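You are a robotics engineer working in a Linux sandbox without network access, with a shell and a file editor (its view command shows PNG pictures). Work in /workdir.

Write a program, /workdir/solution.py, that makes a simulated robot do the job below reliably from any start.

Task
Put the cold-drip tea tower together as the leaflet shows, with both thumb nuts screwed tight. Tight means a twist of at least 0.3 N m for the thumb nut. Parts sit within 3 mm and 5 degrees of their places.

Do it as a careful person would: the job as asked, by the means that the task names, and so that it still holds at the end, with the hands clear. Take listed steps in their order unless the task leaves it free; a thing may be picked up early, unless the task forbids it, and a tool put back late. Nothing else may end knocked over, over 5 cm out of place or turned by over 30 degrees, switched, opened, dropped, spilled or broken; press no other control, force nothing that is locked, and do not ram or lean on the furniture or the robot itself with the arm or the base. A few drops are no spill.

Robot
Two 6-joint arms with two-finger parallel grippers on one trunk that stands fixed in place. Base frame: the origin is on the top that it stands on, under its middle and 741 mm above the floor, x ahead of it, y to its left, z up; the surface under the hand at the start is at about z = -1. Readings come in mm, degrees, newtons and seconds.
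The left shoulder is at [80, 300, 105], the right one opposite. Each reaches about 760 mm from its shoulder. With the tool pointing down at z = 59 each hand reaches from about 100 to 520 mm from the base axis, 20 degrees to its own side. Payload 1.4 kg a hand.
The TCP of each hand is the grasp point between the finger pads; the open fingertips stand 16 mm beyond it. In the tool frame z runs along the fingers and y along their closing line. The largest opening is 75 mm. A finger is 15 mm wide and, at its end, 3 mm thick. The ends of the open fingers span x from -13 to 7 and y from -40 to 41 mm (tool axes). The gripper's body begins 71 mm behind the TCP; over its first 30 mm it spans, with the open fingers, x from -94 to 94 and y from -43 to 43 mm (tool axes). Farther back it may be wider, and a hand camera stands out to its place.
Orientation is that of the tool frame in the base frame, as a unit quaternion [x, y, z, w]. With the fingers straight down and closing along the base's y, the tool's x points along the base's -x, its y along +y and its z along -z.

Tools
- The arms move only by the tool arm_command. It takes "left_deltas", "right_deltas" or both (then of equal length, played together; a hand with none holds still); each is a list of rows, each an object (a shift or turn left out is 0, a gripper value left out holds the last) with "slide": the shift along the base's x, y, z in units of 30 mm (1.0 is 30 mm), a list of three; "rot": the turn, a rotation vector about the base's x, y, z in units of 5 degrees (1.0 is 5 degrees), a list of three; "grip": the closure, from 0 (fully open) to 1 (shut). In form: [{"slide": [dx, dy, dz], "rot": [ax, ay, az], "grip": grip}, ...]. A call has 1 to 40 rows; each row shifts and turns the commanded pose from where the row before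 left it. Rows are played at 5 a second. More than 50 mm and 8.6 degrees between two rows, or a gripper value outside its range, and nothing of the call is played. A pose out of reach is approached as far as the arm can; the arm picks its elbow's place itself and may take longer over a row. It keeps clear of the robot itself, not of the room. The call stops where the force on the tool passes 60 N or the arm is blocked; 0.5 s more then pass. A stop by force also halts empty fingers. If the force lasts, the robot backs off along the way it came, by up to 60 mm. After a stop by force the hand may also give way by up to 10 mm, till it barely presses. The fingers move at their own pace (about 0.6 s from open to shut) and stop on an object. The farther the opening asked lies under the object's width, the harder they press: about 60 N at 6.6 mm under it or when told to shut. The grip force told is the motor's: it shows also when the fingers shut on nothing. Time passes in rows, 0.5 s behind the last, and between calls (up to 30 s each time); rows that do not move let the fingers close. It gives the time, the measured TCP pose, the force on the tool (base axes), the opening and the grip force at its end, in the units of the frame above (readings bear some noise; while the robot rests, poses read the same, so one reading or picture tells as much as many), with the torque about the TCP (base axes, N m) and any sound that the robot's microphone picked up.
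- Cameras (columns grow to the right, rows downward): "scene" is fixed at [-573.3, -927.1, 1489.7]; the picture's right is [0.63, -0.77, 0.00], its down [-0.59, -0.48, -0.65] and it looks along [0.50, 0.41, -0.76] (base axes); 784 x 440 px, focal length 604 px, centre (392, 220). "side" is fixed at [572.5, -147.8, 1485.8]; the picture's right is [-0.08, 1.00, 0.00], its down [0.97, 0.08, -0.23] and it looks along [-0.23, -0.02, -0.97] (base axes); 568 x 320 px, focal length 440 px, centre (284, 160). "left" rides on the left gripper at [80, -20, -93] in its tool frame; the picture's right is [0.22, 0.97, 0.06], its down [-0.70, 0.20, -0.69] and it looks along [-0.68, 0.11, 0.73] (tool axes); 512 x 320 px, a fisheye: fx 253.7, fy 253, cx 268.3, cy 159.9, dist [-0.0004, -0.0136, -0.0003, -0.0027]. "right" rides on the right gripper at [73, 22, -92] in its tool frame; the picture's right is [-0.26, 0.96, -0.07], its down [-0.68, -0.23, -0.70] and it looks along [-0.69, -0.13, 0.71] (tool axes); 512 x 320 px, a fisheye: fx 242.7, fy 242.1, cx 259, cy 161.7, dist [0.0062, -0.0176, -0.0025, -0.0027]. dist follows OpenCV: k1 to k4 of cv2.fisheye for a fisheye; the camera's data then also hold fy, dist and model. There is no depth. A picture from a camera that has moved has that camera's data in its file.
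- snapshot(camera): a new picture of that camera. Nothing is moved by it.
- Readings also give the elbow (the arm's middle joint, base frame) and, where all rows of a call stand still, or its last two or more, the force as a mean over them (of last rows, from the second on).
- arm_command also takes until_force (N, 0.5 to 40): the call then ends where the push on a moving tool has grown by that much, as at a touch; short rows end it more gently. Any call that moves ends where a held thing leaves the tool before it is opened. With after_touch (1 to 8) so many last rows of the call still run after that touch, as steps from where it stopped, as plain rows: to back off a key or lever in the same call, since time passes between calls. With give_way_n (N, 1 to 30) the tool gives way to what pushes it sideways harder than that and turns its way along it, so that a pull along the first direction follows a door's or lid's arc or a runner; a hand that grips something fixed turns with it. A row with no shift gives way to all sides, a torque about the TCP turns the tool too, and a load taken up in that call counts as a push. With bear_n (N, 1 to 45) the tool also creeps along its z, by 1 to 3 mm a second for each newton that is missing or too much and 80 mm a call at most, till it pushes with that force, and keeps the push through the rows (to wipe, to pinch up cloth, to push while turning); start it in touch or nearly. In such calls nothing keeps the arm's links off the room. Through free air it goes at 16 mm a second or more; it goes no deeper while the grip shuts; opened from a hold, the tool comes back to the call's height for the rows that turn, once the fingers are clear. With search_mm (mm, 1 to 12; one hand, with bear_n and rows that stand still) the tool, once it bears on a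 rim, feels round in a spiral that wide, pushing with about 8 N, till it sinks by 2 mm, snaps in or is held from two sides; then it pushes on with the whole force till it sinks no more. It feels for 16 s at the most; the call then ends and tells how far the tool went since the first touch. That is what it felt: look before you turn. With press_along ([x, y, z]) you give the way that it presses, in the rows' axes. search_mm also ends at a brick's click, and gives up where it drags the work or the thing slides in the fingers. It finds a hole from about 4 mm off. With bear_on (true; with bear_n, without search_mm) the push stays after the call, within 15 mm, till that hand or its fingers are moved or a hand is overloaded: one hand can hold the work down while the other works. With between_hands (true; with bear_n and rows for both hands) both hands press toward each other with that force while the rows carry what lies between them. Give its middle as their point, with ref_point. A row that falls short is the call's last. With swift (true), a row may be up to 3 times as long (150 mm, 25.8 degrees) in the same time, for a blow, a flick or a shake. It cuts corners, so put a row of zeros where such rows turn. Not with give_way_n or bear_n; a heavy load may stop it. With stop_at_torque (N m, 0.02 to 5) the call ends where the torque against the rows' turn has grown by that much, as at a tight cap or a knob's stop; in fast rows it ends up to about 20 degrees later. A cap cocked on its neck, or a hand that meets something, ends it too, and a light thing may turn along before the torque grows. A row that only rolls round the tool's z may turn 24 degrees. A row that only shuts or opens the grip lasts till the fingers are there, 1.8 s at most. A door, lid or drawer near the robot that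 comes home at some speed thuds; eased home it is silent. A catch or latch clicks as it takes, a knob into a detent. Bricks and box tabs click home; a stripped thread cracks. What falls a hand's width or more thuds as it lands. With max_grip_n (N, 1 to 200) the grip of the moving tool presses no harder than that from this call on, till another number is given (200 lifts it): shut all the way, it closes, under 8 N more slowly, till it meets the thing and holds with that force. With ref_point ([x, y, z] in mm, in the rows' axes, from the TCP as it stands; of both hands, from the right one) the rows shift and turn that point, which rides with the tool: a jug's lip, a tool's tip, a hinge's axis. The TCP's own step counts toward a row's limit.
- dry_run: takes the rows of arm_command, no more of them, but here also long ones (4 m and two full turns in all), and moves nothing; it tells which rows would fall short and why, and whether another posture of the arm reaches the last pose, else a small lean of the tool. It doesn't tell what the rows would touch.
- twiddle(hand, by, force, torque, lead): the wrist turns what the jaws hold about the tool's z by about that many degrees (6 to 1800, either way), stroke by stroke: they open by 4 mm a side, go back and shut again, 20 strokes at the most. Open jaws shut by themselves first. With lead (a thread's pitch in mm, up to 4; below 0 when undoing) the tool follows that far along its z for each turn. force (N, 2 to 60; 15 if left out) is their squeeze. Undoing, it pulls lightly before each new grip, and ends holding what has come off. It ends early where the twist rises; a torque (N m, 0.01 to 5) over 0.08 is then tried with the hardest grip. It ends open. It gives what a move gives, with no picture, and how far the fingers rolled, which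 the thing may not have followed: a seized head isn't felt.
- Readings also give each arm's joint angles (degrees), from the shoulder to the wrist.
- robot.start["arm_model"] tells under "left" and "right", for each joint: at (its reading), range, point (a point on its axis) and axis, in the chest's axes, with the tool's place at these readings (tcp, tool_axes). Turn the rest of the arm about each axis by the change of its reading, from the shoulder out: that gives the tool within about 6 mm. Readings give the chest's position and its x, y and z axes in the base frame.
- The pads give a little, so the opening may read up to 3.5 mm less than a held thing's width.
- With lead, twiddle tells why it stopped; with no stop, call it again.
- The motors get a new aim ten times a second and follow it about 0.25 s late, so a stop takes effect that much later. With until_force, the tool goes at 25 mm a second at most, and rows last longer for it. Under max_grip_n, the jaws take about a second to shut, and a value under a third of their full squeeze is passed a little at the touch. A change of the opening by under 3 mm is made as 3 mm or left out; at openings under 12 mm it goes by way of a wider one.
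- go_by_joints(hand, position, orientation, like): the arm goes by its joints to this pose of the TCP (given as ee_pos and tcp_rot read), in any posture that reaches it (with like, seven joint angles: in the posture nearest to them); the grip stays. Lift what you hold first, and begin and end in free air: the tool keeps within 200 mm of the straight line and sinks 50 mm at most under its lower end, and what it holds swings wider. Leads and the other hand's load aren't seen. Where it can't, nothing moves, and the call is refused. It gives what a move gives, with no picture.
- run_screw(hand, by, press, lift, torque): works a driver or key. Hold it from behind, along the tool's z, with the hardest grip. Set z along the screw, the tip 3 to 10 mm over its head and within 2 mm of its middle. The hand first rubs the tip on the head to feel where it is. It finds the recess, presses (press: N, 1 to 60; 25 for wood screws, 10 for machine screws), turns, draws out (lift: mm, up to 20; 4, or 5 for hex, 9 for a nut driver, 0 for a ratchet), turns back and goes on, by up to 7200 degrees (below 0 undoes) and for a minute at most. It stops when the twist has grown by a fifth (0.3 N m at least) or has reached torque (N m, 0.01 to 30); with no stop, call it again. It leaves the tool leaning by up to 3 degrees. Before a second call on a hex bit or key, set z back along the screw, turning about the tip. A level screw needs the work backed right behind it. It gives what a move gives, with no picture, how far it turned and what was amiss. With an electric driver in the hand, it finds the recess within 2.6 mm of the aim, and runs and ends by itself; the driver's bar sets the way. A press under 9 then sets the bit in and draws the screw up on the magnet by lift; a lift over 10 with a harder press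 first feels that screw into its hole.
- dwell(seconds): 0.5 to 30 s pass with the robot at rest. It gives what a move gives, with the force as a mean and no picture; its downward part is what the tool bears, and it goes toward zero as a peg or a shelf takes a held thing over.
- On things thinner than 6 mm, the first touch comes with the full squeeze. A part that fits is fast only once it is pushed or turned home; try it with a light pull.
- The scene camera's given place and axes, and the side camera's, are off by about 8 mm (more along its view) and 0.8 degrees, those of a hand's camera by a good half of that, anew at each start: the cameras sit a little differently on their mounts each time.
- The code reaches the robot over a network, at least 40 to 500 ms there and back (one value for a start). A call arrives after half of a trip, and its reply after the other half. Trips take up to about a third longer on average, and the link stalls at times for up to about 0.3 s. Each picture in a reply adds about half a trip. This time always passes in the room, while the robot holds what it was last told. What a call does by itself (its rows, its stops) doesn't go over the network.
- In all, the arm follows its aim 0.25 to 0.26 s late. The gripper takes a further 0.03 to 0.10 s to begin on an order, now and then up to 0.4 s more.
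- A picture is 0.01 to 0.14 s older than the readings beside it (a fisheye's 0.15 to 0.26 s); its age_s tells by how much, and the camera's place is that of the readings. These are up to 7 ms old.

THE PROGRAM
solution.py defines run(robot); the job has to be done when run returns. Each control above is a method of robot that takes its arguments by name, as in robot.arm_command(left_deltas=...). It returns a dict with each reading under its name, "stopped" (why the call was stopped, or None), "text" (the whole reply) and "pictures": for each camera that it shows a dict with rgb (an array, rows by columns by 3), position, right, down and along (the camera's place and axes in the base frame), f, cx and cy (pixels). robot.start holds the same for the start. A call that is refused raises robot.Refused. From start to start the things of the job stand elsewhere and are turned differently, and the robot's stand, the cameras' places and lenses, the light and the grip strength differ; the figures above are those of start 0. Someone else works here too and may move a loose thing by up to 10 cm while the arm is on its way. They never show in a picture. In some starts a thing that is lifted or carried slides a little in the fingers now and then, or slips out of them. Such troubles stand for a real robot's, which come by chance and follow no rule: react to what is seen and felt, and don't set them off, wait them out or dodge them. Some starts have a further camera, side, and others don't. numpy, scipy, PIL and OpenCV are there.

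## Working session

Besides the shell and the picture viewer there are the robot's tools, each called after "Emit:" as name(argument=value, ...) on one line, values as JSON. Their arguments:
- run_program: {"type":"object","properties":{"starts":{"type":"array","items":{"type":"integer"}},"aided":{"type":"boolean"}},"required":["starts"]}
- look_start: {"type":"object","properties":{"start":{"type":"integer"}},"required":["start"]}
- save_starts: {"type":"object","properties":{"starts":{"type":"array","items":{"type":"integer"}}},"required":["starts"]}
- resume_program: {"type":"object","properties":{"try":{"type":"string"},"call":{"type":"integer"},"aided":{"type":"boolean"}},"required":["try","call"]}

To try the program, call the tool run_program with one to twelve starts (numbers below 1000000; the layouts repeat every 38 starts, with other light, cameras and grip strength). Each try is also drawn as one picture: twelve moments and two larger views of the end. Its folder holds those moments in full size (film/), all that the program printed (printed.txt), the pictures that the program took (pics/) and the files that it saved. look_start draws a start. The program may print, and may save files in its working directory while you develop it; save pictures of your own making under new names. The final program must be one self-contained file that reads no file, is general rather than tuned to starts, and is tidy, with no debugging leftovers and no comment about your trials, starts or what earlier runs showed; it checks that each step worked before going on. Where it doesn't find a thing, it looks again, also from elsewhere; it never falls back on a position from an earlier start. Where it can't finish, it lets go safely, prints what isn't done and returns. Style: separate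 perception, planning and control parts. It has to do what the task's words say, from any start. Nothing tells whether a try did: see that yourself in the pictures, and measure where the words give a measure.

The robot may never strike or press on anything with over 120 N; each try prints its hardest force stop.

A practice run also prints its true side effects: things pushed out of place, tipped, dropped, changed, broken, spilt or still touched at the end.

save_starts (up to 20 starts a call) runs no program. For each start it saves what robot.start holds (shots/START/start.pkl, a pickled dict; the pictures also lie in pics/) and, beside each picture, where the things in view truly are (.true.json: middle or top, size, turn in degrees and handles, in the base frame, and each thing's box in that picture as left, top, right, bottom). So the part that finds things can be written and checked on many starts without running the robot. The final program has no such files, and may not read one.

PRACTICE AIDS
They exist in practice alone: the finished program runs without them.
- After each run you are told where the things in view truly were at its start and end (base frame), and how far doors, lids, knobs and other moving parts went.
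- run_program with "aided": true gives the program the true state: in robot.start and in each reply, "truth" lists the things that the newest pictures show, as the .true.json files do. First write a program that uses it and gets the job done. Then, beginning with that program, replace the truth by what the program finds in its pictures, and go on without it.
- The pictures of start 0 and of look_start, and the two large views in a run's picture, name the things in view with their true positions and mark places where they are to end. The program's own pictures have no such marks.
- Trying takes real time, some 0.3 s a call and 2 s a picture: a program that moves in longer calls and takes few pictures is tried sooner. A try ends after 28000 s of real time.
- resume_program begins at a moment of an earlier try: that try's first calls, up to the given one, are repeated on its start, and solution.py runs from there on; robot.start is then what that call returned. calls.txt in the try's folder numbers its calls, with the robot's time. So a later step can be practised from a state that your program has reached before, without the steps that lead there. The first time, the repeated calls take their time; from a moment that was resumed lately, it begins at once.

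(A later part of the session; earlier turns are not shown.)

```bash
cd /workdir && cat src/a_geometry.py src/b_robot.py
```

```text
"""Assembles the cold-drip tea tower with two arms.

Units are mm, radians and newtons.  Poses are 4x4 matrices in the base frame.
The file has these parts: geometry, models (robot and kit), perception,
planning, control, and the job itself.
"""
import itertools

import cv2
import numpy as np
from scipy import ndimage, sparse
from scipy.spatial.transform import Rotation

HANDS = ("left", "right")
DEG = np.pi / 180
EX, EY, EZ = np.eye(3)


class Trouble(Exception):
    """A step could not be done or did not work."""


# =============================================================================
# Geometry
# =============================================================================

def norm(v):
    return np.sqrt(np.einsum("...i,...i", v, v))


def unit(v):
    v = np.asarray(v, float)
    return v / (norm(v)[..., None] + 1e-12)


def wrap(angle, period=2 * np.pi):
    return (angle + period / 2) % period - period / 2


def turn(vector):
    """Rotation matrices of rotation vectors."""
    v = np.asarray(vector, float)
    angle = norm(v)[..., None, None] + 1e-12
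    k = np.zeros(v.shape[:-1] + (3, 3))
    k[..., 2, 1], k[..., 0, 2], k[..., 1, 0] = v[..., 0], v[..., 1], v[..., 2]
    k = (k - k.swapaxes(-1, -2)) / angle
    return np.eye(3) + np.sin(angle) * k + (1 - np.cos(angle)) * (k @ k)


def turn_about(axis, angle):
    return turn(np.multiply.outer(angle, axis))


def turn_vector(rotation):
    return Rotation.from_matrix(rotation).as_rotvec()


def pose(position=(0, 0, 0), rotation=np.eye(3)):
    position, rotation = np.asarray(position, float), np.asarray(rotation)
    shape = np.broadcast_shapes(position.shape[:-1], rotation.shape[:-2])
    out = np.zeros(shape + (4, 4))
    out[..., :3, :3], out[..., :3, 3], out[..., 3, 3] = rotation, position, 1
    return out


def upright(position, yaw=0.0):
    return pose(position, turn_about(EZ, yaw))


def inverse(frame):
    back = frame[..., :3, :3].swapaxes(-1, -2)
    return pose(-(back @ frame[..., :3, 3:])[..., 0], back)


def apply(frame, points):
    """Maps a point (3) or points (n, 3) by one frame or by a stack of frames."""
    points = np.asarray(points, float)
    if points.ndim == 1:
        return frame[..., :3, :3] @ points + frame[..., :3, 3]
    return points @ frame[..., :3, :3].swapaxes(-1, -2) + frame[..., None, :3, 3]


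def shifted(frame, shift):
    return pose(frame[..., :3, 3] + shift, frame[..., :3, :3])


def nudged(frame, step):
    """The frame shifted by step[:3] and turned by step[3:] about its own origin."""
    return pose(frame[..., :3, 3] + step[..., :3], turn(step[..., 3:]) @ frame[..., :3, :3])


def step_between(start, end):
    """The step for which nudged(start, step) is end."""
    return np.r_[end[:3, 3] - start[:3, 3], turn_vector(end[:3, :3] @ start[:3, :3].T)]


def swung(frame, pivot, vector):
    """The frame turned by a rotation vector about a point."""
    return pose(pivot, turn(vector)) @ shifted(frame, -np.asarray(pivot))


def yaw_of(frame):
    return np.arctan2(frame[1, 0], frame[0, 0])


def lean_of(frame):
    return np.arccos(np.clip(frame[2, 2], -1, 1))


def tool_rotation(heading, tilt, roll=0.0):
    """Fingers pointing down, then tilted up towards a heading; they close level at roll 0."""
    down = np.diag([-1.0, 1.0, -1.0])
    return turn_about(EZ, heading) @ turn_about(-EY, tilt) @ down @ turn_about(EZ, roll)


# =============================================================================
# Model of the robot
# =============================================================================

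class Kinematics:
    """Closed-form kinematics of one arm; joints are stacked along the last axis."""

    SHOULDER = np.array([20.0, 0.0, 105.0])
    UPPER_ARM = np.array([0.0, 0.0, 264.0])
    FOREARM = np.array([245.0, 0.0, 60.0])
    WRIST = np.array([0.0, 0.0, -74.0])
    TOOL = np.array([44.0, 0.0, 166.3])
    FLIP = np.diag([-1.0, 1.0, -1.0])
    LOW = np.array([-146, -86, 4, -87, -80, -116]) * DEG
    HIGH = np.array([146, 116, 172, 87, 80, 116]) * DEG

    def __init__(self, hand):
        self.foot = np.array([60.0, 300.0 if hand == "left" else -300.0, 0.0])

    def frames(self, q):
        """Frames of upper arm, forearm, wrist, hand motor and tool."""
        q = np.moveaxis(np.asarray(q, float), -1, 0)
        swivel = turn_about(EZ, q[0])
        upper = swivel @ turn_about(EY, q[1])
        fore = swivel @ turn_about(EY, q[1] + q[2] - np.pi / 2)
        wrist = swivel @ turn_about(EY, q[1] + q[2] + q[3] - np.pi)
        motor = wrist @ turn_about(-EX, q[4])
        tool = motor @ turn_about(-EZ, q[5]) @ self.FLIP
        shoulder = self.foot + swivel @ self.SHOULDER
        elbow = shoulder + upper @ self.UPPER_ARM
        hinge = elbow + fore @ self.FOREARM
        centre = hinge + wrist @ self.WRIST
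        return (pose(shoulder, upper), pose(elbow, fore), pose(hinge, wrist),
                pose(centre, motor), pose(centre + tool @ self.TOOL, tool))

    def tool(self, q):
        return self.frames(q)[-1]

    def axes(self, q):
        """A point on each joint's axis, the axes, and the links' frames."""
        upper, fore, wrist, motor, tool = frames = self.frames(q)
        zero = 0 * tool[..., :3, 3]
        points = [self.foot + zero] + [f[..., :3, 3] for f in (upper, fore, wrist, motor, motor)]
        axes = [EZ + zero] + 3 * [upper[..., :3, 1]] + [-wrist[..., :3, 0], tool[..., :3, 2]]
        return np.stack(points, -2), np.stack(axes, -2), frames

    def jacobian(self, q):
        points, axes, frames = self.axes(q)
        slide = np.cross(axes, frames[-1][..., None, :3, 3] - points)
        return np.concatenate([slide, axes], -1).swapaxes(-1, -2)

    def solve(self, tool):
        """Joints for tool poses, and their room to the limits (below 0: out of reach)."""
        rotation = tool[..., :3, :3]
        centre = tool[..., :3, 3] - rotation @ self.TOOL - self.foot
        swivel = np.arctan2(centre[..., 1], centre[..., 0])
        m = turn_about(EZ, -swivel) @ rotation @ self.FLIP
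        pitch = np.arctan2(m[..., 0, 2], m[..., 2, 2])
        side = np.arcsin(np.clip(m[..., 1, 2], -1, 1))
        roll = -np.arctan2(m[..., 1, 0], m[..., 1, 1])
        radius = np.hypot(centre[..., 0], centre[..., 1])
        out = radius - self.SHOULDER[0] - self.WRIST[2] * np.sin(pitch)
        up = centre[..., 2] - self.SHOULDER[2] - self.WRIST[2] * np.cos(pitch)
        a, b = norm(self.UPPER_ARM), norm(self.FOREARM)
        cosine = (out ** 2 + up ** 2 - a * a - b * b) / (2 * a * b)
        bend = np.arccos(np.clip(cosine, -1, 1))
        lift = np.arctan2(out, up) - np.arctan2(b * np.sin(bend), a + b * np.cos(bend))
        elbow = bend + np.arctan2(self.FOREARM[2], self.FOREARM[0])
        q = np.stack([swivel, lift, elbow, wrap(pitch + np.pi - lift - elbow), side, roll], -1)
        room = np.minimum(q - self.LOW, self.HIGH - q).min(-1)
        room = np.minimum(room, (bend - 12 * DEG) / 2 - np.maximum(cosine - 1, 0))
        return q, np.minimum(room, (radius - 70) / 200)


def beads(start, end, radius, count):
    """Spheres (x, y, z, r) along a line."""
    return np.c_[np.linspace(start, end, count), np.broadcast_to(radius, count)]


UPPER_ARM_BODY = beads((0, 0, 60), (0, 0, 264), [42, 36, 36, 36, 42, 52], 6)
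FOREARM_BODY = np.r_[beads((20, 0, 50), (245, 0, 60), [48, 36, 33, 33, 33, 33, 36, 44], 8)]
WRIST_BODY = np.array([[30, 0, -30, 36], [60, 0, -74, 42.0]])
PALM_BODY = np.r_[beads((-44, 0, -172), (-44, 0, -105), 35, 4),
                  beads((-5, -38, -84), (-5, 38, -84), 15, 5),
                  beads((-44, -32, -86), (-44, 32, -86), 18, 3),
                  beads((-83, -38, -84), (-83, 38, -84), 15, 5)]
FINGER_BODY = np.array([
    [0, 2, 11, 5], [-1, 3, 3, 6], [-8, 3, 0, 6], [0, 4, -8, 7], [-12, 4, -10, 7],
    [-2, 7, -22, 9], [-18, 7, -24, 9], [-4, 12, -38, 13], [-28, 11, -40, 13],
    [-6, 16, -58, 17], [-36, 15, -60, 17], [-72, 13, -64, 17.0]])


def hand_body(gap, camera):
    """Spheres, in the tool frame, that cover palm, fingers, camera and its stalk."""
    finger = FINGER_BODY + [0, gap / 2, 0, 0]
    housing = apply(camera, (0, 0, -12))
    return np.r_[finger, finger * [1, -1, 1, 1], PALM_BODY, [[*housing, 24]],
                 beads((-10, 0, -125), housing, 9, 6)]


def moved(frame, spheres):
    centres = apply(frame, spheres[:, :3])
    return np.concatenate([centres, np.broadcast_to(spheres[:, 3:], centres.shape[:-1] + (1,))], -1)
```

```bash
cd /workdir && cat src/c_kit.py src/d_pictures.py src/m_paths.py
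```

```text
# =============================================================================
# Models of the kit (nominal size; one common scale is measured at each run)
# =============================================================================

WOOD, BRASS, STEEL, MARBLE, GLASS, RING, RUBBER, CREASE = range(8)
SPACING = 2.0


def arc(radius, start=0.0, end=360.0, centre=(0, 0)):
    """Rows of x, y and outward normal along an arc; a radius below 0 makes a hole."""
    count = max(int(abs(radius) * (end - start) * DEG / SPACING), int((end - start) / 18))
    angle = (start + (np.arange(count) + 0.5) / count * (end - start)) * DEG
    out = np.c_[np.cos(angle), np.sin(angle)]
    return np.c_[centre + abs(radius) * out, np.sign(radius) * out]


def line(start, end):
    """Rows of x, y and outward normal along a side that runs anticlockwise."""
    start, end = np.array(start, float), np.array(end, float)
    count = max(2, int(norm(end - start) / SPACING))
    along = unit(end - start)
    return np.c_[start + np.outer((np.arange(count) + 0.5) / count, end - start),
                 np.tile([along[1], -along[0]], (count, 1))]


def mirrored(*quarter):
    quarter = np.concatenate(quarter)
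    return np.concatenate([quarter * [x, y, x, y] for x in (1, -1) for y in (1, -1)])


def box_faces(low, high):
    """Half spaces (normal, offset) of a box."""
    return np.c_[np.r_[np.eye(3), -np.eye(3)], np.r_[high, np.negative(low)]]


class Shape:
    """The edges that a part shows in pictures and the solids with which it hides others.

    The origin is the middle of the part's foot and z is up.
    """

    def __init__(self, radius, height):
        self.radius, self.height = radius, height
        self.edges = np.zeros((0, 14))  # point, tangent, two face normals, stuff, sharp
        self.flanks = np.zeros((0, 7))  # centre, radius, slope (r, z), stuff
        self.drums, self.blocks = [], []

    def edge(self, contour, z, below, above, stuff, sharp=True):
        """A level edge between two faces whose normals are given as (outward, up)."""
        one = np.ones((len(contour), 1))
        out = contour[:, 2:]
        rows = np.c_[contour[:, :2], z * one, -out[:, 1], out[:, 0], 0 * one, out * below[0],
                     below[1] * one, out * above[0], above[1] * one, stuff * one, sharp * one]
        self.edges = np.r_[self.edges, rows]
        return self

    def ring(self, radius, z, stuff=RING):
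        return self.edge(arc(radius), z, (0, -1), (0, 1), stuff)

    def plate(self, contour, low, high, stuff):
        self.edge(contour, low, (0, -1), (1, 0), stuff)
        return self.edge(contour, high, (1, 0), (0, 1), stuff)

    def mouth(self, radius, z, facing=1, centre=(0, 0)):
        return self.edge(arc(-radius, centre=centre), z, (0, facing), (0, facing), CREASE)

    def flank(self, start, end, stuff, centre=(0, 0)):
        """The side of a cone between two profile points (radius, z)."""
        radius, z = line(start, end).T[:2]
        slope = unit(np.subtract(end, start))
        self.flanks = np.r_[self.flanks, [(*centre, h, r, *slope, stuff) for r, h in zip(radius, z)]]
        return self

    def lathe(self, profile, stuff, sharp=(), centre=(0, 0)):
        """An opaque turned body; sharp lists the profile points that show as creases."""
        profile = np.array(profile, float)
        normals = unit(np.diff(profile, axis=0))[:, ::-1] * [1, -1]
        for i, (radius, z) in enumerate(profile[1:-1], 1):
            self.edge(arc(radius, centre=centre), z, normals[i - 1], normals[i], stuff, i in sharp)
        for start, end in zip(profile, profile[1:]):
            if end[1] > start[1] and min(start[0], end[0]) > 0:
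                self.flank(start, end, stuff, centre)
                self.drums.append((*centre, min(start[0], end[0]), start[1], end[1]))
        return self

    def outline(self, eye):
        """Points, tangents, outward normals and stuffs of the edges turned to the eye."""
        e = self.edges
        sight = unit(eye - e[:, :3])
        a, b = (sight * e[:, 6:9]).sum(1), (sight * e[:, 9:12]).sum(1)
        border, crease = a * b < 0, (a > 0) & (b > 0) & (e[:, 13] > 0)
        level = np.c_[e[:, :6], np.abs(b)[:, None] * e[:, 6:9] + np.abs(a)[:, None] * e[:, 9:12],
                      np.where(border, e[:, 12], CREASE)]
        f = np.r_[self.flanks, self.flanks]
        sight = eye - f[:, :3]
        cosine = (f[:, 3] + f[:, 4] / f[:, 5] * sight[:, 2]) / (norm(sight[:, :2]) + 1e-9)
        angle = (np.arctan2(sight[:, 1], sight[:, 0])
                 + np.repeat([1, -1], len(self.flanks)) * np.arccos(np.clip(cosine, -1, 1)))
        out = np.c_[np.cos(angle), np.sin(angle), 0 * angle]
        sides = np.c_[f[:, :3] + f[:, 3:4] * out, f[:, 4:5] * out + f[:, 5:6] * EZ,
                      f[:, 5:6] * out - f[:, 4:5] * EZ, f[:, 6]]
        rows = np.r_[level, sides][np.r_[border | crease, np.abs(cosine) < 0.95]]
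        return rows[:, :3], rows[:, 3:6], rows[:, 6:9], rows[:, 9].astype(int)

    def hides(self, eye, points, swell):
        """Which points lie behind this part when its solids are swollen by that much."""
        rays = points - eye
        hidden = np.zeros(len(points), bool)
        for faces in self.blocks:
            enter, leave = ray_span(eye, rays, faces + [0, 0, 0, swell])
            hidden |= enter < leave
        for x, y, radius, low, high in self.drums:
            slab = np.array([[0, 0, 1, high + swell], [0, 0, -1, swell - low]])
            enter, leave = ray_span(eye, rays, slab)
            offset, square = eye[:2] - (x, y), norm(rays[:, :2]) ** 2 + 1e-9
            middle = -(rays[:, :2] @ offset) / square
            half = np.sqrt(np.maximum(middle ** 2 - (offset @ offset - (radius + swell) ** 2) / square, 0))
            hidden |= np.maximum(enter, middle - half) < np.minimum(leave, middle + half)
        return hidden


def ray_span(eye, rays, faces):
    """The shares of each ray at which it enters and leaves a convex body."""
    rate = rays @ faces[:, :3].T + 1e-9
    share = (faces[:, 3] - faces[:, :3] @ eye) / rate
    return np.where(rate < 0, share, 0).max(1).clip(0), np.where(rate > 0, share, 1).min(1).clip(None, 1)


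ROD_X, ROD_RADIUS, ROD_TOP = 75.0, 4.0, 238.0
SLAB_TOP, RECESS_FLOOR, POST_TOP = 22.0, 18.0, 118.0
SHELF_THICKNESS, SLEEVE_LENGTH, BEAKER_FOOT = 12.0, 82.0, 16.0


def base_shape():
    shape = Shape(120, ROD_TOP)
    slab = mirrored(line((104.8, 0), (104.8, 50.8)), arc(9, 0, 90, (95.8, 50.8)),
                    line((95.8, 59.8), (0, 59.8)))
    shape.plate(slab, -0.2, SLAB_TOP - 0.15, MARBLE).mouth(30.2, SLAB_TOP - 0.2)
    shape.blocks += [box_faces((-105, -52, 0), (105, 52, SLAB_TOP)),
                     box_faces((-97, -60, 0), (97, 60, SLAB_TOP))]
    post = [(12, SLAB_TOP), (9, SLAB_TOP), (9, POST_TOP), (0, POST_TOP)]
    rod = [(ROD_RADIUS, POST_TOP), (ROD_RADIUS, ROD_TOP - 1.5), (2.8, ROD_TOP), (0, ROD_TOP)]
    for centre in ((-ROD_X, 0), (ROD_X, 0)):
        shape.lathe(post, BRASS, (1,), centre).lathe(rod, STEEL, (), centre)
    return shape


def shelf_shape():
    top = SHELF_THICKNESS - 0.1
    shape = Shape(93, SHELF_THICKNESS)
    shape.plate(mirrored(line((91.8, 0), (91.8, 6.8)), arc(10, 0, 90, (81.8, 6.8)),
                         line((81.8, 16.8), (34, 16.8)), arc(36.7, 29, 90)), 0, top, WOOD)
    for radius, x in ((4.8, -ROD_X), (16.9, 0), (4.8, ROD_X)):
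        shape.mouth(radius, top, 1, (x, 0)).mouth(radius, 0.1, -1, (x, 0))
    shape.blocks += [box_faces((-92, -8, 0), (92, 8, top)), box_faces((-83, -17, 0), (83, 17, top))]
    shape.drums += [(x, y, 10, 0, top) for x in (-81.8, 81.8) for y in (-6.8, 6.8)]
    shape.drums.append((0, 0, 36.7, 0, top))
    return shape


def beaker_shape(radius, height):
    foot = [(0, 0), (14.8, 0), (15.6, 3), (15.7, BEAKER_FOOT), (0, BEAKER_FOOT)]
    shape = Shape(radius, height).lathe(foot, BRASS)
    shape.ring(radius - 0.3, BEAKER_FOOT + 3).ring(radius - 1.1, height + 0.1)
    return shape.flank((radius, BEAKER_FOOT + 6), (radius, height - 4), GLASS)


def carafe_shape():
    shape = Shape(28.5, 88).ring(20.2, 88.1).ring(27.9, 1.7, GLASS)
    return shape.flank((28.5, 5), (28.5, 48), GLASS).flank((28, 52), (18.7, 70), GLASS)


def press_shape():
    shape = Shape(20.3, 66).lathe([(0, 0), (19.2, 0), (20.2, 1.2), (20.2, 5.3), (0, 5.3)], STEEL, (3,))
    shape.lathe([(2.5, 5.3), (2.5, 50)], STEEL)
    return shape.lathe([(0, 50), (7, 50), (7, 64.7), (5.5, 66.1), (0, 66.1)], WOOD)


def lid_shape():
    shape = Shape(29.5, 31).lathe([(25, 0), (25, 7)], WOOD)
    shape.lathe([(0, 7), (29.4, 7), (29.4, 13.7), (28.5, 14.8), (0, 15)], WOOD)
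    return shape.lathe([(10, 15), (8.4, 15), (8.5, 29), (7, 30.8), (0, 31)], BRASS, (1,))


def sleeve_shape():
    top = SLEEVE_LENGTH
    shape = Shape(9, top).lathe([(0, 0), (9, 0), (9, top), (0, top)], BRASS)
    return shape.mouth(4.5, top).mouth(4.5, 0, -1)


def nut_shape():
    return Shape(14, 23).lathe([(0, 0), (10, 0), (13, 1), (13.9, 2), (13.9, 16), (13, 16.7),
                                (9.5, 20.5), (4.7, 22.4), (0, 23)], BRASS, (4,))


def board_shape():
    outline = mirrored(line((59.8, 0), (59.8, 24.7)), line((59.8, 24.7), (0, 24.7)))
    shape = Shape(65, 28).plate(outline, -0.2, 9.7, WOOD)
    shape.blocks.append(box_faces((-60, -25, 0), (60, 25, 10)))
    return shape


SHAPES = {"base": base_shape(), "shelf": shelf_shape(), "board": board_shape(),
          "carafe": carafe_shape(), "short beaker": beaker_shape(25, 66),
          "tall beaker": beaker_shape(29, 94), "press": press_shape(), "lid": lid_shape(),
          "sleeve": sleeve_shape(), "nut": nut_shape()}


# =============================================================================
# Perception: pictures and their edges
# =============================================================================

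def sample(image, pixels):
    """Bilinear values of an image at pixels (..., 2)."""
    grid = np.asarray(pixels, np.float32).reshape(len(pixels), -1, 2)
    values = cv2.remap(image, grid, None, cv2.INTER_LINEAR, borderMode=cv2.BORDER_REPLICATE)
    return values.reshape(np.shape(pixels)[:-1] + image.shape[2:])


def blur(image, sigma):
    return cv2.GaussianBlur(image, (0, 0), sigma)


def camera_pose(picture):
    axes = np.array([picture["right"], picture["down"], picture["along"]], float).T
    return pose(picture["position"], Rotation.from_matrix(axes).as_matrix())


class Lens:
    """The fisheye lens of a hand camera."""

    def __init__(self, picture):
        self.focal = np.array([picture["f"], picture["fy"]])
        self.centre = np.array([picture["cx"], picture["cy"]]) - 0.5
        self.dist = np.array(picture["dist"], float)
        self.size = np.array(picture["rgb"].shape[1::-1])

    def bend(self, angle):
        s, k = np.minimum(angle, 1.3) ** 2, self.dist
        return angle * (1 + s * (k[0] + s * (k[1] + s * (k[2] + s * k[3]))))

    def project(self, points):
        side = norm(points[..., :2]) + 1e-9
        stretch = self.bend(np.arctan2(side, points[..., 2])) / side
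        return self.centre + self.focal * points[..., :2] * stretch[..., None]

    def rays(self, pixels):
        flat = (pixels - self.centre) / self.focal
        angles = np.linspace(0, 1.6, 400)
        angle = np.interp(norm(flat), self.bend(angles), angles)[..., None]
        return np.concatenate([unit(flat) * np.sin(angle), np.cos(angle)], -1)

    def shows(self, pixels, margin=4):
        inside = ((pixels >= margin) & (pixels <= self.size - 1 - margin)).all(-1)
        return inside & (norm((pixels - self.centre) / self.focal) < 1.02 - margin / 250)


class Picture:
    """A picture as lightness, redness and yellowness, with ways to find edges in it."""

    GAMMA = 2.2
    MIX = np.array([[0.35, 0.45, 0.2], [1.8, -1.8, 0], [0.55, 0.55, -1.1]], np.float32)

    def __init__(self, rgb):
        self.rgb = rgb
        self.light = blur((rgb / np.float32(255)) ** self.GAMMA, 0.6)
        self.colour = self.colour_of(self.light)
        smooth = blur(self.colour, 0.7)
        self.dx, self.dy = (cv2.Sobel(smooth, -1, i, 1 - i, scale=1 / 8) for i in (1, 0))
        xx, yy, xy = ((a * b).sum(2) for a, b in
                      ((self.dx, self.dx), (self.dy, self.dy), (self.dx, self.dy)))
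        self.grain = max(float(np.sqrt(np.percentile((xx + yy)[:, 60:-60], 35))), 0.003)
        self.lines = np.dstack([xx - yy, 2 * xy]) / (xx + yy + (2.5 * self.grain + 0.012) ** 2)[..., None]

    def colour_of(self, light):
        return np.log(light ** (1 / self.GAMMA) + 0.16) @ self.MIX.T

    def find_edges(self, pixels, normals, stuffs, reach):
        """Offsets along the normals to the likeliest edges nearby, and how clear these are.

        Edges are chosen by their colour contrast and placed in linear light,
        where blur does not shift them.
        """
        steps = np.arange(-np.ceil(reach) - 4, np.ceil(reach) + 4.1, 0.5)
        across = normals[:, ::-1] * [1, -1]
        spots = pixels[:, None] + steps[:, None] * normals[:, None]
        light = sum(sample(self.light, spots + k * across[:, None]) for k in (-1.3, 0, 1.3)) / 3
        thin = (stuffs == RING)[:, None]

        def response(profile):
            bulge = profile[:, 4:-4] - (profile[:, 8:] + profile[:, :-8]) / 2
            return np.where(thin[..., None], bulge, (profile[:, 6:-2] - profile[:, 2:-6]) / 2)

        steps, rows = steps[4:-4], np.arange(len(pixels))[:, None]
        change = response(self.colour_of(light))
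        strength = np.where(thin, 0.6 * np.maximum(change[..., 1] + change[..., 2], 0), norm(change))
        merit = (np.sqrt(strength) * np.exp(-0.7 * (steps / reach) ** 2)
                 * (strength == ndimage.maximum_filter1d(strength, 3)))
        best = merit[:, 3:-3].argmax(1)[:, None] + 3
        height = (strength * (merit > 0))[rows, best][:, 0]
        wanted = np.where(thin, [0, 1, 1], change[rows, best][:, 0]) @ self.MIX
        level = light[rows, best + 4][:, 0] + 0.005
        signal = (response(light) * (wanted / level)[:, None]).sum(2)
        best = best + signal[rows, best + np.arange(-2, 3)].argmax(1)[:, None] - 2
        left, middle, right = signal[rows, best + np.arange(-1, 2)].T
        fine = 0.25 * (left - right) / np.minimum(left - 2 * middle + right, -1e-9)
        clear = height ** 3 / (height ** 3 + (2.5 * self.grain + 0.006) ** 3)
        return steps[best[:, 0]] + np.clip(fine, -0.3, 0.3), clear * np.where(np.abs(fine) < 0.3, 1, 0.3)


# =============================================================================
# Planning: obstacles and paths
# =============================================================================

class Obstacles:
    """Upright cylinders, boxes, spheres and raised map cells that an arm keeps clear of."""

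    def __init__(self, floor):
        self.floor = floor
        self.cylinders, self.boxes, self.spheres, self.fields = [], [], [], []

    def add_cylinder(self, centre, radius, low, high):
        self.cylinders.append((centre[0], centre[1], radius, low, high))

    def add_box(self, frame, half):
        self.boxes.append((inverse(frame), np.asarray(half, float)))

    def distance(self, points):
        best = points[..., 2] - self.floor
        for x, y, radius, low, high in self.cylinders:
            side = np.hypot(points[..., 0] - x, points[..., 1] - y) - radius
            above = np.maximum(low - points[..., 2], points[..., 2] - high)
            best = np.minimum(best, corner_distance(side, above))
        for back, half in self.boxes:
            out = np.abs(points @ back[:3, :3].T + back[:3, 3]) - half
            side = corner_distance(out[..., 0], out[..., 1])
            best = np.minimum(best, corner_distance(side, out[..., 2]))
        for spheres in self.spheres:
            square = (norm(points)[..., None] ** 2 - 2 * points @ spheres[:, :3].T
                      + norm(spheres[:, :3]) ** 2)
            best = np.minimum(best, (np.sqrt(np.abs(square)) - spheres[:, 3]).min(-1))
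        for field in self.fields:
            best = np.minimum(best, field(points))
        return best

    def clearance(self, spheres):
        return (self.distance(spheres[..., :3]) - spheres[..., 3]).min(-1)


def corner_distance(a, b):
    return np.hypot(np.maximum(a, 0), np.maximum(b, 0)) + np.minimum(np.maximum(a, b), 0)


JOINT_LEVER = np.array([500.0, 500, 400, 260, 200, 130])


def joint_distance(a, b):
    """About how far the hand travels between two postures."""
    return norm((a - b) * JOINT_LEVER)


class PathFinder:
    """Finds a joint path by growing trees from both ends, then shortens it."""

    def __init__(self, clearance, start, goal, margin, rng):
        self.clearance, self.margin, self.rng = clearance, margin, rng
        self.ends = np.array([start, goal])
        self.end_room = clearance(self.ends) - 1.5

    def free(self, a, b):
        """The clear stretch from a towards b; less room is asked near the path's ends."""
        line = np.linspace(a, b, 2 + int(joint_distance(a, b) / 12))
        away = joint_distance(line[:, None], self.ends)
        needed = np.minimum(self.margin, (self.end_room + 0.1 * np.maximum(away - 15, 0)).min(1))
        blocked = np.flatnonzero(self.clearance(line) < needed)
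        return (True, b) if not len(blocked) else (False, line[max(blocked[0] - 2, 0)])

    def grow(self, tree, target):
        nodes = np.array([node for node, _ in tree])
        nearest = int(np.argmin(joint_distance(nodes, target)))
        reached, end = self.free(nodes[nearest], target)
        if not reached and joint_distance(end, nodes[nearest]) < 10:
            return None
        tree.append((end, nearest))
        return reached

    def find(self, tries=600):
        if self.free(*self.ends)[0]:
            return list(self.ends)
        trees = [[(end, -1)] for end in self.ends]
        for attempt in range(tries):
            near, far = trees[attempt % 2], trees[1 - attempt % 2]
            centre = near[self.rng.integers(len(near))][0]
            spread = self.rng.choice([40, 100, 220]) / JOINT_LEVER
            target = np.clip(self.rng.normal(centre, spread), Kinematics.LOW, Kinematics.HIGH)
            if self.grow(near, target) is not None and self.grow(far, near[-1][0]):
                return self.shorten(self.branch(trees[0])[::-1] + self.branch(trees[1])[1:])
        return None

    @staticmethod
    def branch(tree):
        path, index = [], len(tree) - 1
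        while index >= 0:
            node, index = tree[index]
            path.append(node)
        return path

    def shorten(self, path):
        for _ in range(40):
            if len(path) < 3:
                break
            i, j = np.sort(self.rng.choice(len(path) - 1, 2, replace=False))
            s, t = np.clip(self.rng.uniform(-0.3, 1.3, 2), 0, 1)
            a, b = path[i] + s * (path[i + 1] - path[i]), path[j] + t * (path[j + 1] - path[j])
            if self.free(a, b)[0]:
                path = path[:i + 1] + [a] * int(s > 0) + [b] * int(t < 1) + path[j + 1:]
        return path
```

```bash
cd /workdir && for f in common lib harness2 e1 mont crops fit0 ba0 err0; do echo "#### $f"; cat dev/$f.py; done
```

```text
#### common
import pickle, json, glob, os, numpy as np
def load(s):
    return pickle.load(open(f'/workdir/shots/{s}/start.pkl','rb'))
def truth(s):
    out=[]
    for f in sorted(glob.glob(f'/workdir/shots/{s}/pics/*.true.json')):
        for t in json.load(open(f))['things']:
            if not any(o['name']==t['name'] and o.get('centre')==t.get('centre') for o in out): out.append(t)
    return out
#### lib
import glob as _g
for _f in sorted(_g.glob('/workdir/src/*.py')): exec(compile(open(_f).read(),_f,'exec'))
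import pickle,json,glob,os,sys,time
from common import load,truth
from cam import camT,proj,projc
from mont import mont
np.set_printoptions(precision=2,suppress=True,linewidth=200)
def rpose(o,h): return pose(o[h+'_ee_pos'],Rotation.from_quat(o[h+'_tcp_rot']).as_matrix())
#### harness2
import pickle, time, os
class Rec:
    def __init__(s,robot):
        s.r=robot; s.log=[('start',{},robot.start)]; s.last=robot.start
        s.kin={h:Kinematics(h) for h in HANDS}
        s.cmd={h:s.pose(h) for h in HANDS}; s.rng=np.random.default_rng(1)
        s.cam={}
        for h in HANDS:
            p=robot.start['pictures'][h]; s.cam[h]=inverse(s.pose(h))@pose(p['position'],np.array([p['right'],p['down'],p['along']]).T)
        s.truth=robot.start['truth']
    def call(s,name,**k):
        o=getattr(s.r,name)(**k); s.log.append((name,k,o))
        if 'left_ee_pos' in o: s.last=o; o['cmd']=dict(s.cmd)
        return o
    def pose(s,h): return pose(s.last[h+'_ee_pos'],Rotation.from_quat(s.last[h+'_tcp_rot']).as_matrix())
    def q(s,h): return s.kin[h].solve(s.cmd[h])[0]
    def body(s,h,q):
        F=s.kin[h].frames(q)
        return np.concatenate([moved(F[0],UPPER_ARM_BODY),moved(F[1],FOREARM_BODY),moved(F[2],WRIST_BODY),moved(F[4],hand_body(s.last[h+'_finger_gap'],s.cam[h]))],-2)
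    def obst(s,h):
        O=Obstacles(s.truth[0]['foot_top_z'][0]); O.add_cylinder((0,0),35,0,1500); O.add_cylinder((0,0),65,0,100)
        O.add_box(pose((900,0,0)),(100,2000,2000))
        for t in s.truth:
            c=np.array(t['centre']);z=np.array(t['size']);F=upright(c,t['yaw']*DEG)
            if 'marble' in t['name']:
                O.add_box(upright((c[0],c[1],O.floor+10),t['yaw']*DEG),(z[0]/2,z[1]/2,12))
                for e in(-1,1): O.add_cylinder(apply(F,(e*z[0]*75/210,0,0)),10,0,t['foot_top_z'][1])
            else: O.add_box(F,z/2)
        o=HANDS[1-HANDS.index(h)]; O.spheres.append(s.body(o,s.q(o))+[0,0,0,15])
        return O
    def selfcl(s,h,q):
        F=s.kin[h].frames(q)
        A=np.concatenate([moved(F[0],np.r_[UPPER_ARM_BODY,[[0,0,0,50]]]),moved(F[1],FOREARM_BODY[:6])],-2); B=moved(F[4],hand_body(75,s.cam[h]))
        return (norm(A[...,:,None,:3]-B[...,None,:,:3])-A[...,:,None,3]-B[...,None,:,3]).min((-1,-2))
    def play(s,h,poses,**k):
        for i in range(0,len(poses),40):
            rows=[]
            for T in poses[i:i+40]:
                d=step_between(s.cmd[h],T); s.cmd[h]=T; rows.append({'slide':list(d[:3]/30),'rot':list(d[3:]/DEG/5)})
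            o=s.call('arm_command',**{h+'_deltas':rows},**k)
            if o['stopped'] or 'out of reach' in o['text']: print('STOP',o['stopped']); s.cmd[h]=s.pose(h); break
        return o
    def go(s,h,q):
        O=s.obst(h)
        def cl(q): return np.minimum(O.clearance(s.body(h,q)),np.where(s.kin[h].solve(s.kin[h].tool(q))[1]>-1e-6,s.selfcl(h,q)+22,-99))
        path=PathFinder(cl,s.q(h),q,35,s.rng).find(200)
        if path is None: print('no path'); return False
        Q=[]
        for a,b in zip(path,path[1:]):
            n=1+int(max(joint_distance(a,b)/30,np.abs(b-a).sum()/DEG/12))
            while True:
                T=s.kin[h].tool(np.linspace(a,b,n+1)); d=np.array([step_between(x,y) for x,y in zip(T,T[1:])])
                if norm(d[:,:3]).max()<45 and norm(d[:,3:]).max()<8*DEG: break
                n+=1
            Q+=list(T[1:])
        s.play(h,Q+[Q[-1]]); return True
    def save(s): pickle.dump(s.log,open('log.pkl','wb'))
#### e1
def run(robot):
    r=Rec(robot); t0=time.time(); rng=r.rng
    try:
        parts=[t for t in r.truth if not any(w in t['name'] for w in('carton','leaflet','printer','peg'))]
        park={'left':np.array([20,-35,75,60,0,0])*DEG,'right':np.array([-20,-35,75,60,0,0])*DEG}
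        for h in HANDS: r.go(h,park[h])
        
        for h in HANDS:
            O=r.obst(h); k=r.kin[h]
            Q=rng.uniform(np.array([-100,-50,30,-85,-70,-112])*DEG,np.array([100,112,160,85,70,112])*DEG,(300000,6))
            C=k.tool(Q)@r.cam[h]; ok=(k.solve(k.tool(Q))[1]>0.02)&(np.abs(k.solve(k.tool(Q))[0]-Q).max(1)<1e-4)&(C[:,0,3]>50); Q=Q[ok];C=C[ok]
            views=[]
            jobs=[(t,110,200,0) for t in parts if 'marble' not in t['name']]+[(t,130,200,1) for t in parts if 'marble' not in t['name']]+[(t,270,400,2) for t in parts]+[(parts[0],200,400,2)]*8+[(parts[0],180,300,0)]*4
            for t,lo,hi,mode in jobs:
                c=np.array(t['centre']); 
                if 'marble' not in t['name'] and (c[1]>-30)!=(h=='left'): continue
                if mode==2: c[2]=min(c[2],40)
                v=apply(inverse(C),c); d=norm(v); el=(C[:,2,3]-c[2])/d
                m=(d>lo)&(d<hi)&(unit(v)@unit([0,-0.27,1])>0.98)&[el<0.42,el>0.7,el>0.6][mode]
                idx=np.flatnonzero(m)
                if not len(idx): continue
                idx=idx[:300]; idx=idx[(O.clearance(r.body(h,Q[idx]))>25)&(r.selfcl(h,Q[idx])>15)]
                if len(idx): views.append(Q[rng.choice(idx)])
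            print(h,len(views),time.time()-t0)
            while views:
                i=int(np.argmin(joint_distance(np.array(views),r.q(h))))
                if r.go(h,views.pop(i)): r.call('snapshot',camera=h)
            for g in(.4,.7,1):
                r.call('arm_command',**{h+'_deltas':[{'grip':g}]}); r.call('snapshot',camera=h)
            r.go(h,park[h])
        print(time.time()-t0)
    finally: r.save()
#### mont
import sys,cv2,numpy as np
def mont(ims,cols,scale=1,out='/workdir/tmp/a.png',labels=None):
    h,w=ims[0].shape[:2]; W,H=int(w*scale),int(h*scale)
    t=[cv2.resize(im,(W,H),interpolation=cv2.INTER_CUBIC) for im in ims]
    if labels:
        for im,l in zip(t,labels): cv2.putText(im,str(l),(4,16),0,0.5,(0,255,255),1)
    while len(t)%cols: t.append(np.zeros_like(t[0]))
    cv2.imwrite(out,np.vstack([np.hstack(t[i:i+cols]) for i in range(0,len(t),cols)]))
if __name__=='__main__':
    mont([cv2.imread(f) for f in sys.argv[3:]],int(sys.argv[1]),float(sys.argv[2]),labels=[f.split('/')[-1] for f in sys.argv[3:]])
#### crops
from lib import *
def views(run):
    L=pickle.load(open(f'../runs/{run}/log.pkl','rb')); out=[]
    for i,(name,kw,o) in enumerate(L):
        if name=='snapshot' and kw['camera'] in HANDS: out.append((i,kw['camera'],o['pictures'][kw['camera']],o['truth']))
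    return out
def crop(p,c,half,n=400):
    C,R=camT(p); a=unit(c-C); r=unit(np.cross(a,EZ)); u=np.cross(r,a)
    g=(np.arange(n)+.5)/n*2*half-half; X=c+g[None,:,None]*r-g[:,None,None]*u
    m=proj(p,X).astype(np.float32)
    im=cv2.remap(p['rgb'][...,::-1],m[...,0]-.5,m[...,1]-.5,cv2.INTER_CUBIC)
    return np.clip(255*(im/255.)**0.7,0,255).astype(np.uint8)
if __name__=='__main__':
  V=[v for r in('006_start0','006_start6','006_start9','004_start0') for v in views(r)]
  ims=[];lab=[]
  for n,half in [(a.split(':')[0],float(a.split(':')[1])) for a in sys.argv[1:]]:
    c=[]
    for i,h,p,T in V:
        for t in T:
            if n in t['name']:
                x=np.array(t['centre']);u=proj(p,x);d=norm(x-p['position']);el=np.arcsin((p['position'][2]-x[2])/d)/DEG
                if 40<u[0]<470 and 35<u[1]<135 and d<260: c.append((d+1.5*el,d,el,p,x))
    c.sort(key=lambda e:e[0]); 
    for e in (c*4)[:4]: ims.append(crop(e[3],e[4],half)); lab.append('d%d el%d +-%d'%(e[1],e[2],half))
  mont(ims,4,1,labels=lab)
#### fit0
from crops import *
KIND={'marble tower base':'base','glass carafe':'carafe','walnut shelf':'shelf','short glass beaker':'short beaker','tall glass beaker':'tall beaker','leaf press':'press','walnut lid':'lid','brass sleeve':'sleeve','thumb nut':'nut','peg board':'board'}
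def tscale(T):
    a=b=0
    for t in T:
        if t['name']=='marble tower base': a+=sum(t['size']);b+=568
        if t['name']=='walnut shelf': a+=sum(t['size']);b+=270
    return a/b
def tobjs(T,s):
    z=np.mean([t['centre'][2]-SHAPES[KIND[t['name']]].height*s/2 for t in T if t['name'] in KIND and 'sleeve' not in t['name']])
    return [(KIND[t['name']],upright((*t['centre'][:2],z+10*s*('sleeve' in t['name'])),(t['yaw']+90*('peg' in t['name']))*DEG)) for t in T if t['name'] in KIND]
def visible(lens,C,objs,s,spheres):
    out=[]
    for j,(k,F) in enumerate(objs):
        B=inverse(F); P,T,N,S=SHAPES[k].outline(apply(B,C[:3,3])/s); W=apply(F,P*s)
        ok=lens.shows(lens.project(apply(inverse(C),W)))
        if not ok.any(): continue
        P,T,N,S,W=P[ok],T[ok],N[ok],S[ok],W[ok]; hid=np.zeros(len(P),bool)
        for j2,(k2,F2) in enumerate(objs):
            B2=inverse(F2); hid|=SHAPES[k2].hides(apply(B2,C[:3,3])/s,apply(B2,W)/s,-0.4 if j==j2 else 0.5)
        d=unit(W-C[:3,3]); c=spheres[:,:3]-C[:3,3]; t=d@c.T
        hid|=((norm(c)**2-t**2<spheres[:,3]**2)&(t>0)&(t<norm(W-C[:3,3])[:,None])).any(1)
        if (~hid).any(): out.append((j,P[~hid],T[~hid],S[~hid]))
    return out
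def pix(lens,C,W,T):
    B=inverse(C); X=apply(B,W); u=lens.project(X); d=(lens.project(X+0.1*T@B[:3,:3].T)-u)*10
    return u,unit(d)[:,::-1]*[1,-1],norm(d),X
def gradn(lens,X,u,n): return np.stack([((lens.project(X+0.01*e)-u)*n).sum(1)*100 for e in np.eye(3)],1)
def gather(vis,objs,s): return (np.concatenate([apply(objs[j][1],P*s) for j,P,T,S in vis]),np.concatenate([T@objs[j][1][:3,:3].T for j,P,T,S in vis]),np.concatenate([S for j,P,T,S in vis]))
def loadviews(run):
    L=pickle.load(open(f'../runs/{run}/log.pkl','rb')); s0=L[0][2]; V=[]; s=tscale(s0['truth']); peg=[t for t in s0['truth'] if 'peg' in t['name']]
    mount={h:inverse(rpose(s0,h))@camera_pose(s0['pictures'][h]) for h in HANDS}; last=s0
    for i,(name,kw,o) in enumerate(L):
        if 'left_ee_pos' in o: last=o; lastkw=kw
        if name=='snapshot' and kw['camera'] in HANDS:
            h=kw['camera'];p=o['pictures'][h]
            if o['truth'][0]['centre']!=s0['truth'][0]['centre']: continue
            C=camera_pose(p);tool=C@inverse(mount[h]);k=Kinematics(h);q=k.solve(tool)[0];F=k.frames(q)
            if (V and np.abs(V[-1]['q']-q).max()<0.01) or last[h+'_finger_gap']<70: continue
            sp=np.r_[moved(tool,hand_body(75,mount[h])[:-7]+[0,0,0,3]),moved(F[0],UPPER_ARM_BODY)]
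            rows=[r for r in lastkw[h+'_deltas'] if norm(np.r_[r['slide'],r['rot']])>1e-6]
            dq=np.linalg.solve(k.jacobian(q),np.r_[np.array(rows[-1]['slide'])*30,np.array(rows[-1]['rot'])*5*DEG]) if rows else np.zeros(6)
            V.append(dict(i=i,h=h,rgb=p['rgb'],lens=Lens(p),C0=C,C=C.copy(),q=q,dq=dq,mount=mount[h],sp=moved(inverse(C),sp),objs=tobjs([t for t in o['truth'] if 'peg' not in t['name']]+peg,s),s=s))
    return V
def draw(v,sc=2):
    im=cv2.resize(np.clip(255*(v['rgb'][...,::-1]/255.)**.7,0,255).astype(np.uint8),None,fx=sc,fy=sc,interpolation=cv2.INTER_CUBIC)
    vis=visible(v['lens'],v['C'],v['objs'],v['s'],moved(v['C'],v['sp']))
    if vis:
        W,T,S=gather(vis,v['objs'],v['s']); u=np.round((pix(v['lens'],v['C'],W,T)[0]+.5)*sc-.5).astype(int); im[u[:,1],u[:,0]]=(255,0,255)
    return im
def fitview(v):
    pic=Picture(v['rgb']);lens=v['lens'];C=v['C'];objs=v['objs'];s=v['s']
    vis=visible(lens,C,objs,s,moved(C,v['sp'])); v['score']=0
    if not vis: return
    W,T,S=gather(vis,objs,s); u,n,l,X=pix(lens,C,W,T); w=np.minimum(l,1.5)*(S!=GLASS); rng=np.random.default_rng(0)
    idx=rng.choice(len(W),400,p=w/w.sum()); n2=np.c_[n[idx,0]**2-n[idx,1]**2,2*n[idx,0]*n[idx,1]]
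    k=Kinematics(v['h']); sig=np.r_[[4,4,4],np.ones(3)*2.5*DEG]; pop=np.zeros((1,6)); tool=v['C0']@inverse(v['mount'])
    for it,(b,f,N) in enumerate([(4,1,4000),(3,.4,1500),(2.5,.25,1500),(2,.15,1000),(1.5,.1,1000),(1,.06,1000)]):
        lines=blur(pic.lines,b); D=np.r_[pop,pop[rng.integers(len(pop),size=N)]+rng.normal(size=(N,6))*sig*f]
        Cs=nudged(tool,D)@v['mount']; U=lens.project(apply(inverse(Cs),W[idx])); sc=((sample(lines,U)*n2).sum(-1)*lens.shows(U)).mean(1)
        pop=D[np.argsort(-sc)[:20]]
    C=nudged(tool,pop[0])@v['mount']
    for reach in(4,3,3,2,2,1.5):
        vis=visible(lens,C,objs,s,moved(C,v['sp']))
        if not vis: return
        W,T,S=gather(vis,objs,s); u,n,l,X=pix(lens,C,W,T); off,cl=pic.find_edges(u,n,S,reach)
        g=gradn(lens,X,u,n)@C[:3,:3].T; J=-np.c_[g,np.cross(W-C[:3,3],g)]; d=np.zeros(6); w0=np.minimum(l,1.5)*np.where(S==GLASS,.2,1)
        for _ in range(5):
            w=w0*cl/(1+((off-J@d)/(reach/3))**2); H=J.T@(J*w[:,None]); d=np.linalg.solve(H+np.diag(1/sig**2),J.T@(w*off))
        C=nudged(C,d)
    v['C']=C; v['score']=(w0*cl*(np.abs(off)<1.2)).sum()/w0.sum(); v['n']=w0.sum()
if __name__=='__main__':
  for run in sys.argv[1:]:
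    V=loadviews(run)
    for v in V:
        fitview(v); t0=v['C0']@inverse(v['mount']); d=step_between(t0,v['C']@inverse(v['mount']))
        if run==sys.argv[1]: print(v['i'],v['h'],np.round(v['q']/DEG),'%.2f %d'%(v['score'],v.get('n',0)),d[:3],d[3:]/DEG,'tool',d[3:]@t0[:3,:3]/DEG)
    pickle.dump(V,open(f'../tmp/{run}.pkl','wb'))
    if run==sys.argv[1]: mont([draw(v) for v in V[3::8]][:6],2,.95)
#### ba0
from fit0 import *
import scipy.sparse.linalg as sl
runs=['006_start0','006_start6','006_start9','007_start5','007_start10','007_start21']
R={r:[v for v in pickle.load(open(f'../tmp/{r}.pkl','rb')) if v['score']>0.62] for r in runs}
X={};SIG={}
def var(key,sig):
    if key not in X: X[key]=len(X);SIG[key]=sig
    return X[key]
val={}
def get(k): return val.get(k,0.)
def tag(k,P,T,N):
    out=[]
    for p,t,n in zip(P,T,N):
        c=np.array([np.sign(p[0])*ROD_X,0]) if k in('base','shelf') and np.hypot(abs(p[0])-ROD_X,p[1])<13 else np.zeros(2)
        r=np.hypot(*(p[:2]-c)); e=np.r_[unit(p[:2]-c),0]
        if abs(t[2])>1e-6: out.append(((k,'flank',round(p[2]/(6 if k not in('base','sleeve') else 30))*(6 if k not in('base','sleeve') else 30),round(r/3)*3),e,0));continue
        if abs(t@e)>1e-4:
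            e=np.array([t[1],-t[0],0]);e*=np.sign(e@p); nm='x' if abs(e[0])>.999 else 'y' if abs(e[1])>.999 else 'corner'
        else: nm='r%.1f'%r
        out.append(((k,nm,round(p[2],1),0),e,1))
    return out
FREE=len(sys.argv)<3; Picture.GAMMA=float(sys.argv[1])
for r in runs:
    for v in R[r]: v['pic']=Picture(v['rgb']); v['pic'].colour=v['pic'].dx=v['pic'].dy=v['pic'].lines=None; v['Cb']=v['C'].copy()
for it,reach in enumerate((3,2.5,2,1.5,1.5)):
    rows=[];cols=[];dat=[];rhs=[];wt=[];n0=0;cnt={}
    for r in runs:
        for vi,v in enumerate(R[r]):
            s=v['s']+get((r,'s')); keys=[(r,k,round(F[0,3]),round(F[1,3])) for k,F in v['objs']]
            objs=[(k,nudged(F,np.array([get(key+(0,)),get(key+(1,)),get((r,'z')),0,0,get(key+(2,))]))) for (k,F),key in zip(v['objs'],keys)]
            C=v['C']=nudged(v['Cb'],np.array([get((r,vi,a)) for a in range(6)])); v['H']=np.zeros((6,6)); v['objs2']=objs; v['s2']=s
            for j,P,T,S in visible(v['lens'],C,objs,s,moved(C,v['sp'])):
                k,F=objs[j]
                if norm(F[:3,3]-C[:3,3])>520: continue
                tg=tag(k,P,T,P); E=np.array([t[1] for t in tg]); lv=np.array([t[2] for t in tg])
                P=P+E*np.array([get(t[0]+('r',)) for t in tg])[:,None]+EZ*np.array([get(t[0]+('z',)) for t in tg])[:,None]
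                W=apply(F,P*s); u,n,l,Xc=pix(v['lens'],C,W,T@F[:3,:3].T); off,cl=v['pic'].find_edges(u,n,S,reach)
                g=gradn(v['lens'],Xc,u,n)@C[:3,:3].T; Jc=-np.c_[g,np.cross(W-C[:3,3],g)]
                w=np.minimum(l,1.5)*np.where(S==GLASS,.2,1)*cl/(1+(off/(reach/3))**2); v['H']+=Jc.T@(Jc*w[:,None])
                I=n0+np.arange(len(P));n0+=len(P);rhs.append(off);wt.append(w)
                def add(c,d): rows.append(I);cols.append(np.broadcast_to(c,len(I)));dat.append(d)
                for a in range(6): add(var((r,vi,a),10 if a<3 else .05),Jc[:,a])
                add(var(keys[j]+(0,),.3/3),g[:,0]);add(var(keys[j]+(1,),.3/3),g[:,1]);add(var(keys[j]+(2,),.3*DEG),np.cross(W-F[:3,3],g)[:,2]);add(var((r,'z'),.1),g[:,2]);add(var((r,'s'),.0003),((W-F[:3,3])*g).sum(1))
                sg=1 if FREE else 1e-4
                add(np.array([var(t[0]+('r',),sg) for t in tg]),(E@F[:3,:3].T*g).sum(1)*s);add(np.array([var(t[0]+('z',),sg) for t in tg]),g[:,2]*s*lv)
                for t,a,b in zip(tg,w,np.minimum(l,1.5)): c=cnt.setdefault(t[0],[0,0]);c[0]+=a;c[1]+=b
    A=sparse.csr_matrix((np.concatenate(dat),(np.concatenate(rows),np.concatenate(cols))),shape=(n0,len(X)));w=np.concatenate(wt);b=np.concatenate(rhs)
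    sig=np.array([SIG[k] for k in X]);x0=np.array([get(k) for k in X])
    d=np.linalg.solve((A.T@sparse.diags(w)@A).toarray()+np.diag(1/sig**2),A.T@(w*b)-x0/sig**2)
    for k,i in X.items(): val[k]=x0[i]+d[i]
    print(it,n0,np.sqrt((w*b*b).sum()/w.sum()))
if FREE:
  for k in sorted(SHAPES):
    print(k,'; '.join('%s z%g%s: %+.2f %s(%d%%)'%(t[1],t[2],' r%d'%t[3] if t[1]=='flank' else '',get(t+('r',)),'%+.2f'%get(t+('z',)) if t[1]!='flank' else '',100*cnt[t][0]/cnt[t][1]) for t in sorted(cnt) if t[0]==k and cnt[t][1]>40))
for r in runs:
    print(r,len(R[r]),get((r,'s')),get((r,'z')))
    for v in R[r]: del v['pic']
pickle.dump(R,open('../tmp/ba.pkl','wb'))
#### err0
from lib import *
R=pickle.load(open('../tmp/ba.pkl','rb'))
MASS=[(1.47,(0,0,130)),(0.98,(122,0,54)),(0.47,(54,0,-60)),(0.40,(0,0,-5)),(0.65,(-35,0,-95))]
def gtorque(k,q):
    P,A,F=k.axes(q); tau=np.zeros(6)
    for i,((m,c),f) in enumerate(zip(MASS,F)):
        t=(np.cross(apply(f,c)-P,[0,0,-9.81*m])*A).sum(-1)/1000; tau[:i+2]+=t[:i+2]
    return tau
def cols(v,terms):
    k=Kinematics(v['h']);q=v['q'];tau=gtorque(k,q); B=[np.eye(6)];sg=[np.ones(6)*3*DEG]
    if 'flex' in terms: B.append(np.diag(tau)[:,1:]);sg.append(np.ones(5)*.5*DEG)
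    if 'play' in terms: B.append(np.diag(np.tanh(tau/.05))[:,3:]);sg.append(np.ones(3)*.5*DEG)
    if 'dir' in terms: B.append(np.diag(np.sign(v['dq'])));sg.append(np.ones(6)*.5*DEG)
    if 'gain' in terms: B.append(np.diag(q-[0,0,2,1,0,0]));sg.append(np.ones(6)*DEG)
    if 'sin' in terms: B+=[np.diag(np.sin(q)),np.diag(np.cos(q))];sg.append(np.ones(12)*DEG)
    return np.hstack(B),np.concatenate(sg)
def fit(V,terms,show=False,vs=0.1):
    Bs=[cols(v,terms)[0] for v in V]; sg=cols(V[0],terms)[1]; n=len(sg); k=Kinematics(V[0]['h'])
    sg=np.r_[sg,[4]*3,[.5*DEG]*3,np.r_[[5]*3,[DEG]*3]*(1 if 'base' in terms else 1e-3)]; x=np.zeros(len(sg))
    def res(x):
        Q=np.array([v['q']+B@x[:n] for v,B in zip(V,Bs)]); Bf=nudged(pose(k.foot),x[n+6:])@pose(-k.foot)
        C=Bf@k.tool(Q)@nudged(V[0]['mount'],x[n:n+6]); return np.array([step_between(c,v['C']) for c,v in zip(C,V)])
    Wt=[np.linalg.cholesky(np.linalg.inv(np.linalg.inv(v['H']+np.eye(6)*1e-3)*1.0+np.diag(np.r_[[.3]*3,[vs*DEG]*3]**2))).T for v in V]
    for it in range(5):
        r=res(x); f=lambda r:np.array([w@a for w,a in zip(Wt,r)]); e=f(r); rw=np.repeat(1/(1+(e**2).sum(1)/30),6)
        J=np.stack([(f(res(x+d*sg*1e-3))-e).ravel()*1e3 for d in np.eye(len(x))],1)
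        x=x-sg*np.linalg.solve(J.T@(J*rw[:,None])+np.eye(len(x)),J.T@(rw*e.ravel())+x/sg)
    r=res(x); chi=(f(r)**2).sum(1)
    if show: print(V[0]['h'][0],len(V),x[:n]/DEG,'mount',x[n:n+3],x[n+3:n+6]/DEG,*(['base',x[n+6:n+9],x[n+9:]/DEG] if 'base' in terms else []))
    return np.median(chi),np.median(norm(r[:,:3])),np.median(norm(r[:,3:]))/DEG,r,x
if __name__=='__main__':
  sets=[[v for v in R[r] if v['h']==h] for r in list(R)[3:] for h in HANDS]
  for terms in([],['base'],['flex'],['play'],['dir'],['gain'],['sin'],['flex','play'],['flex','play','dir'],['flex','play','gain'],['flex','play','base']):
    print(terms,np.array([fit(V,terms,terms in([],['flex','play']))[:3] for V in sets]).T.ravel())
```

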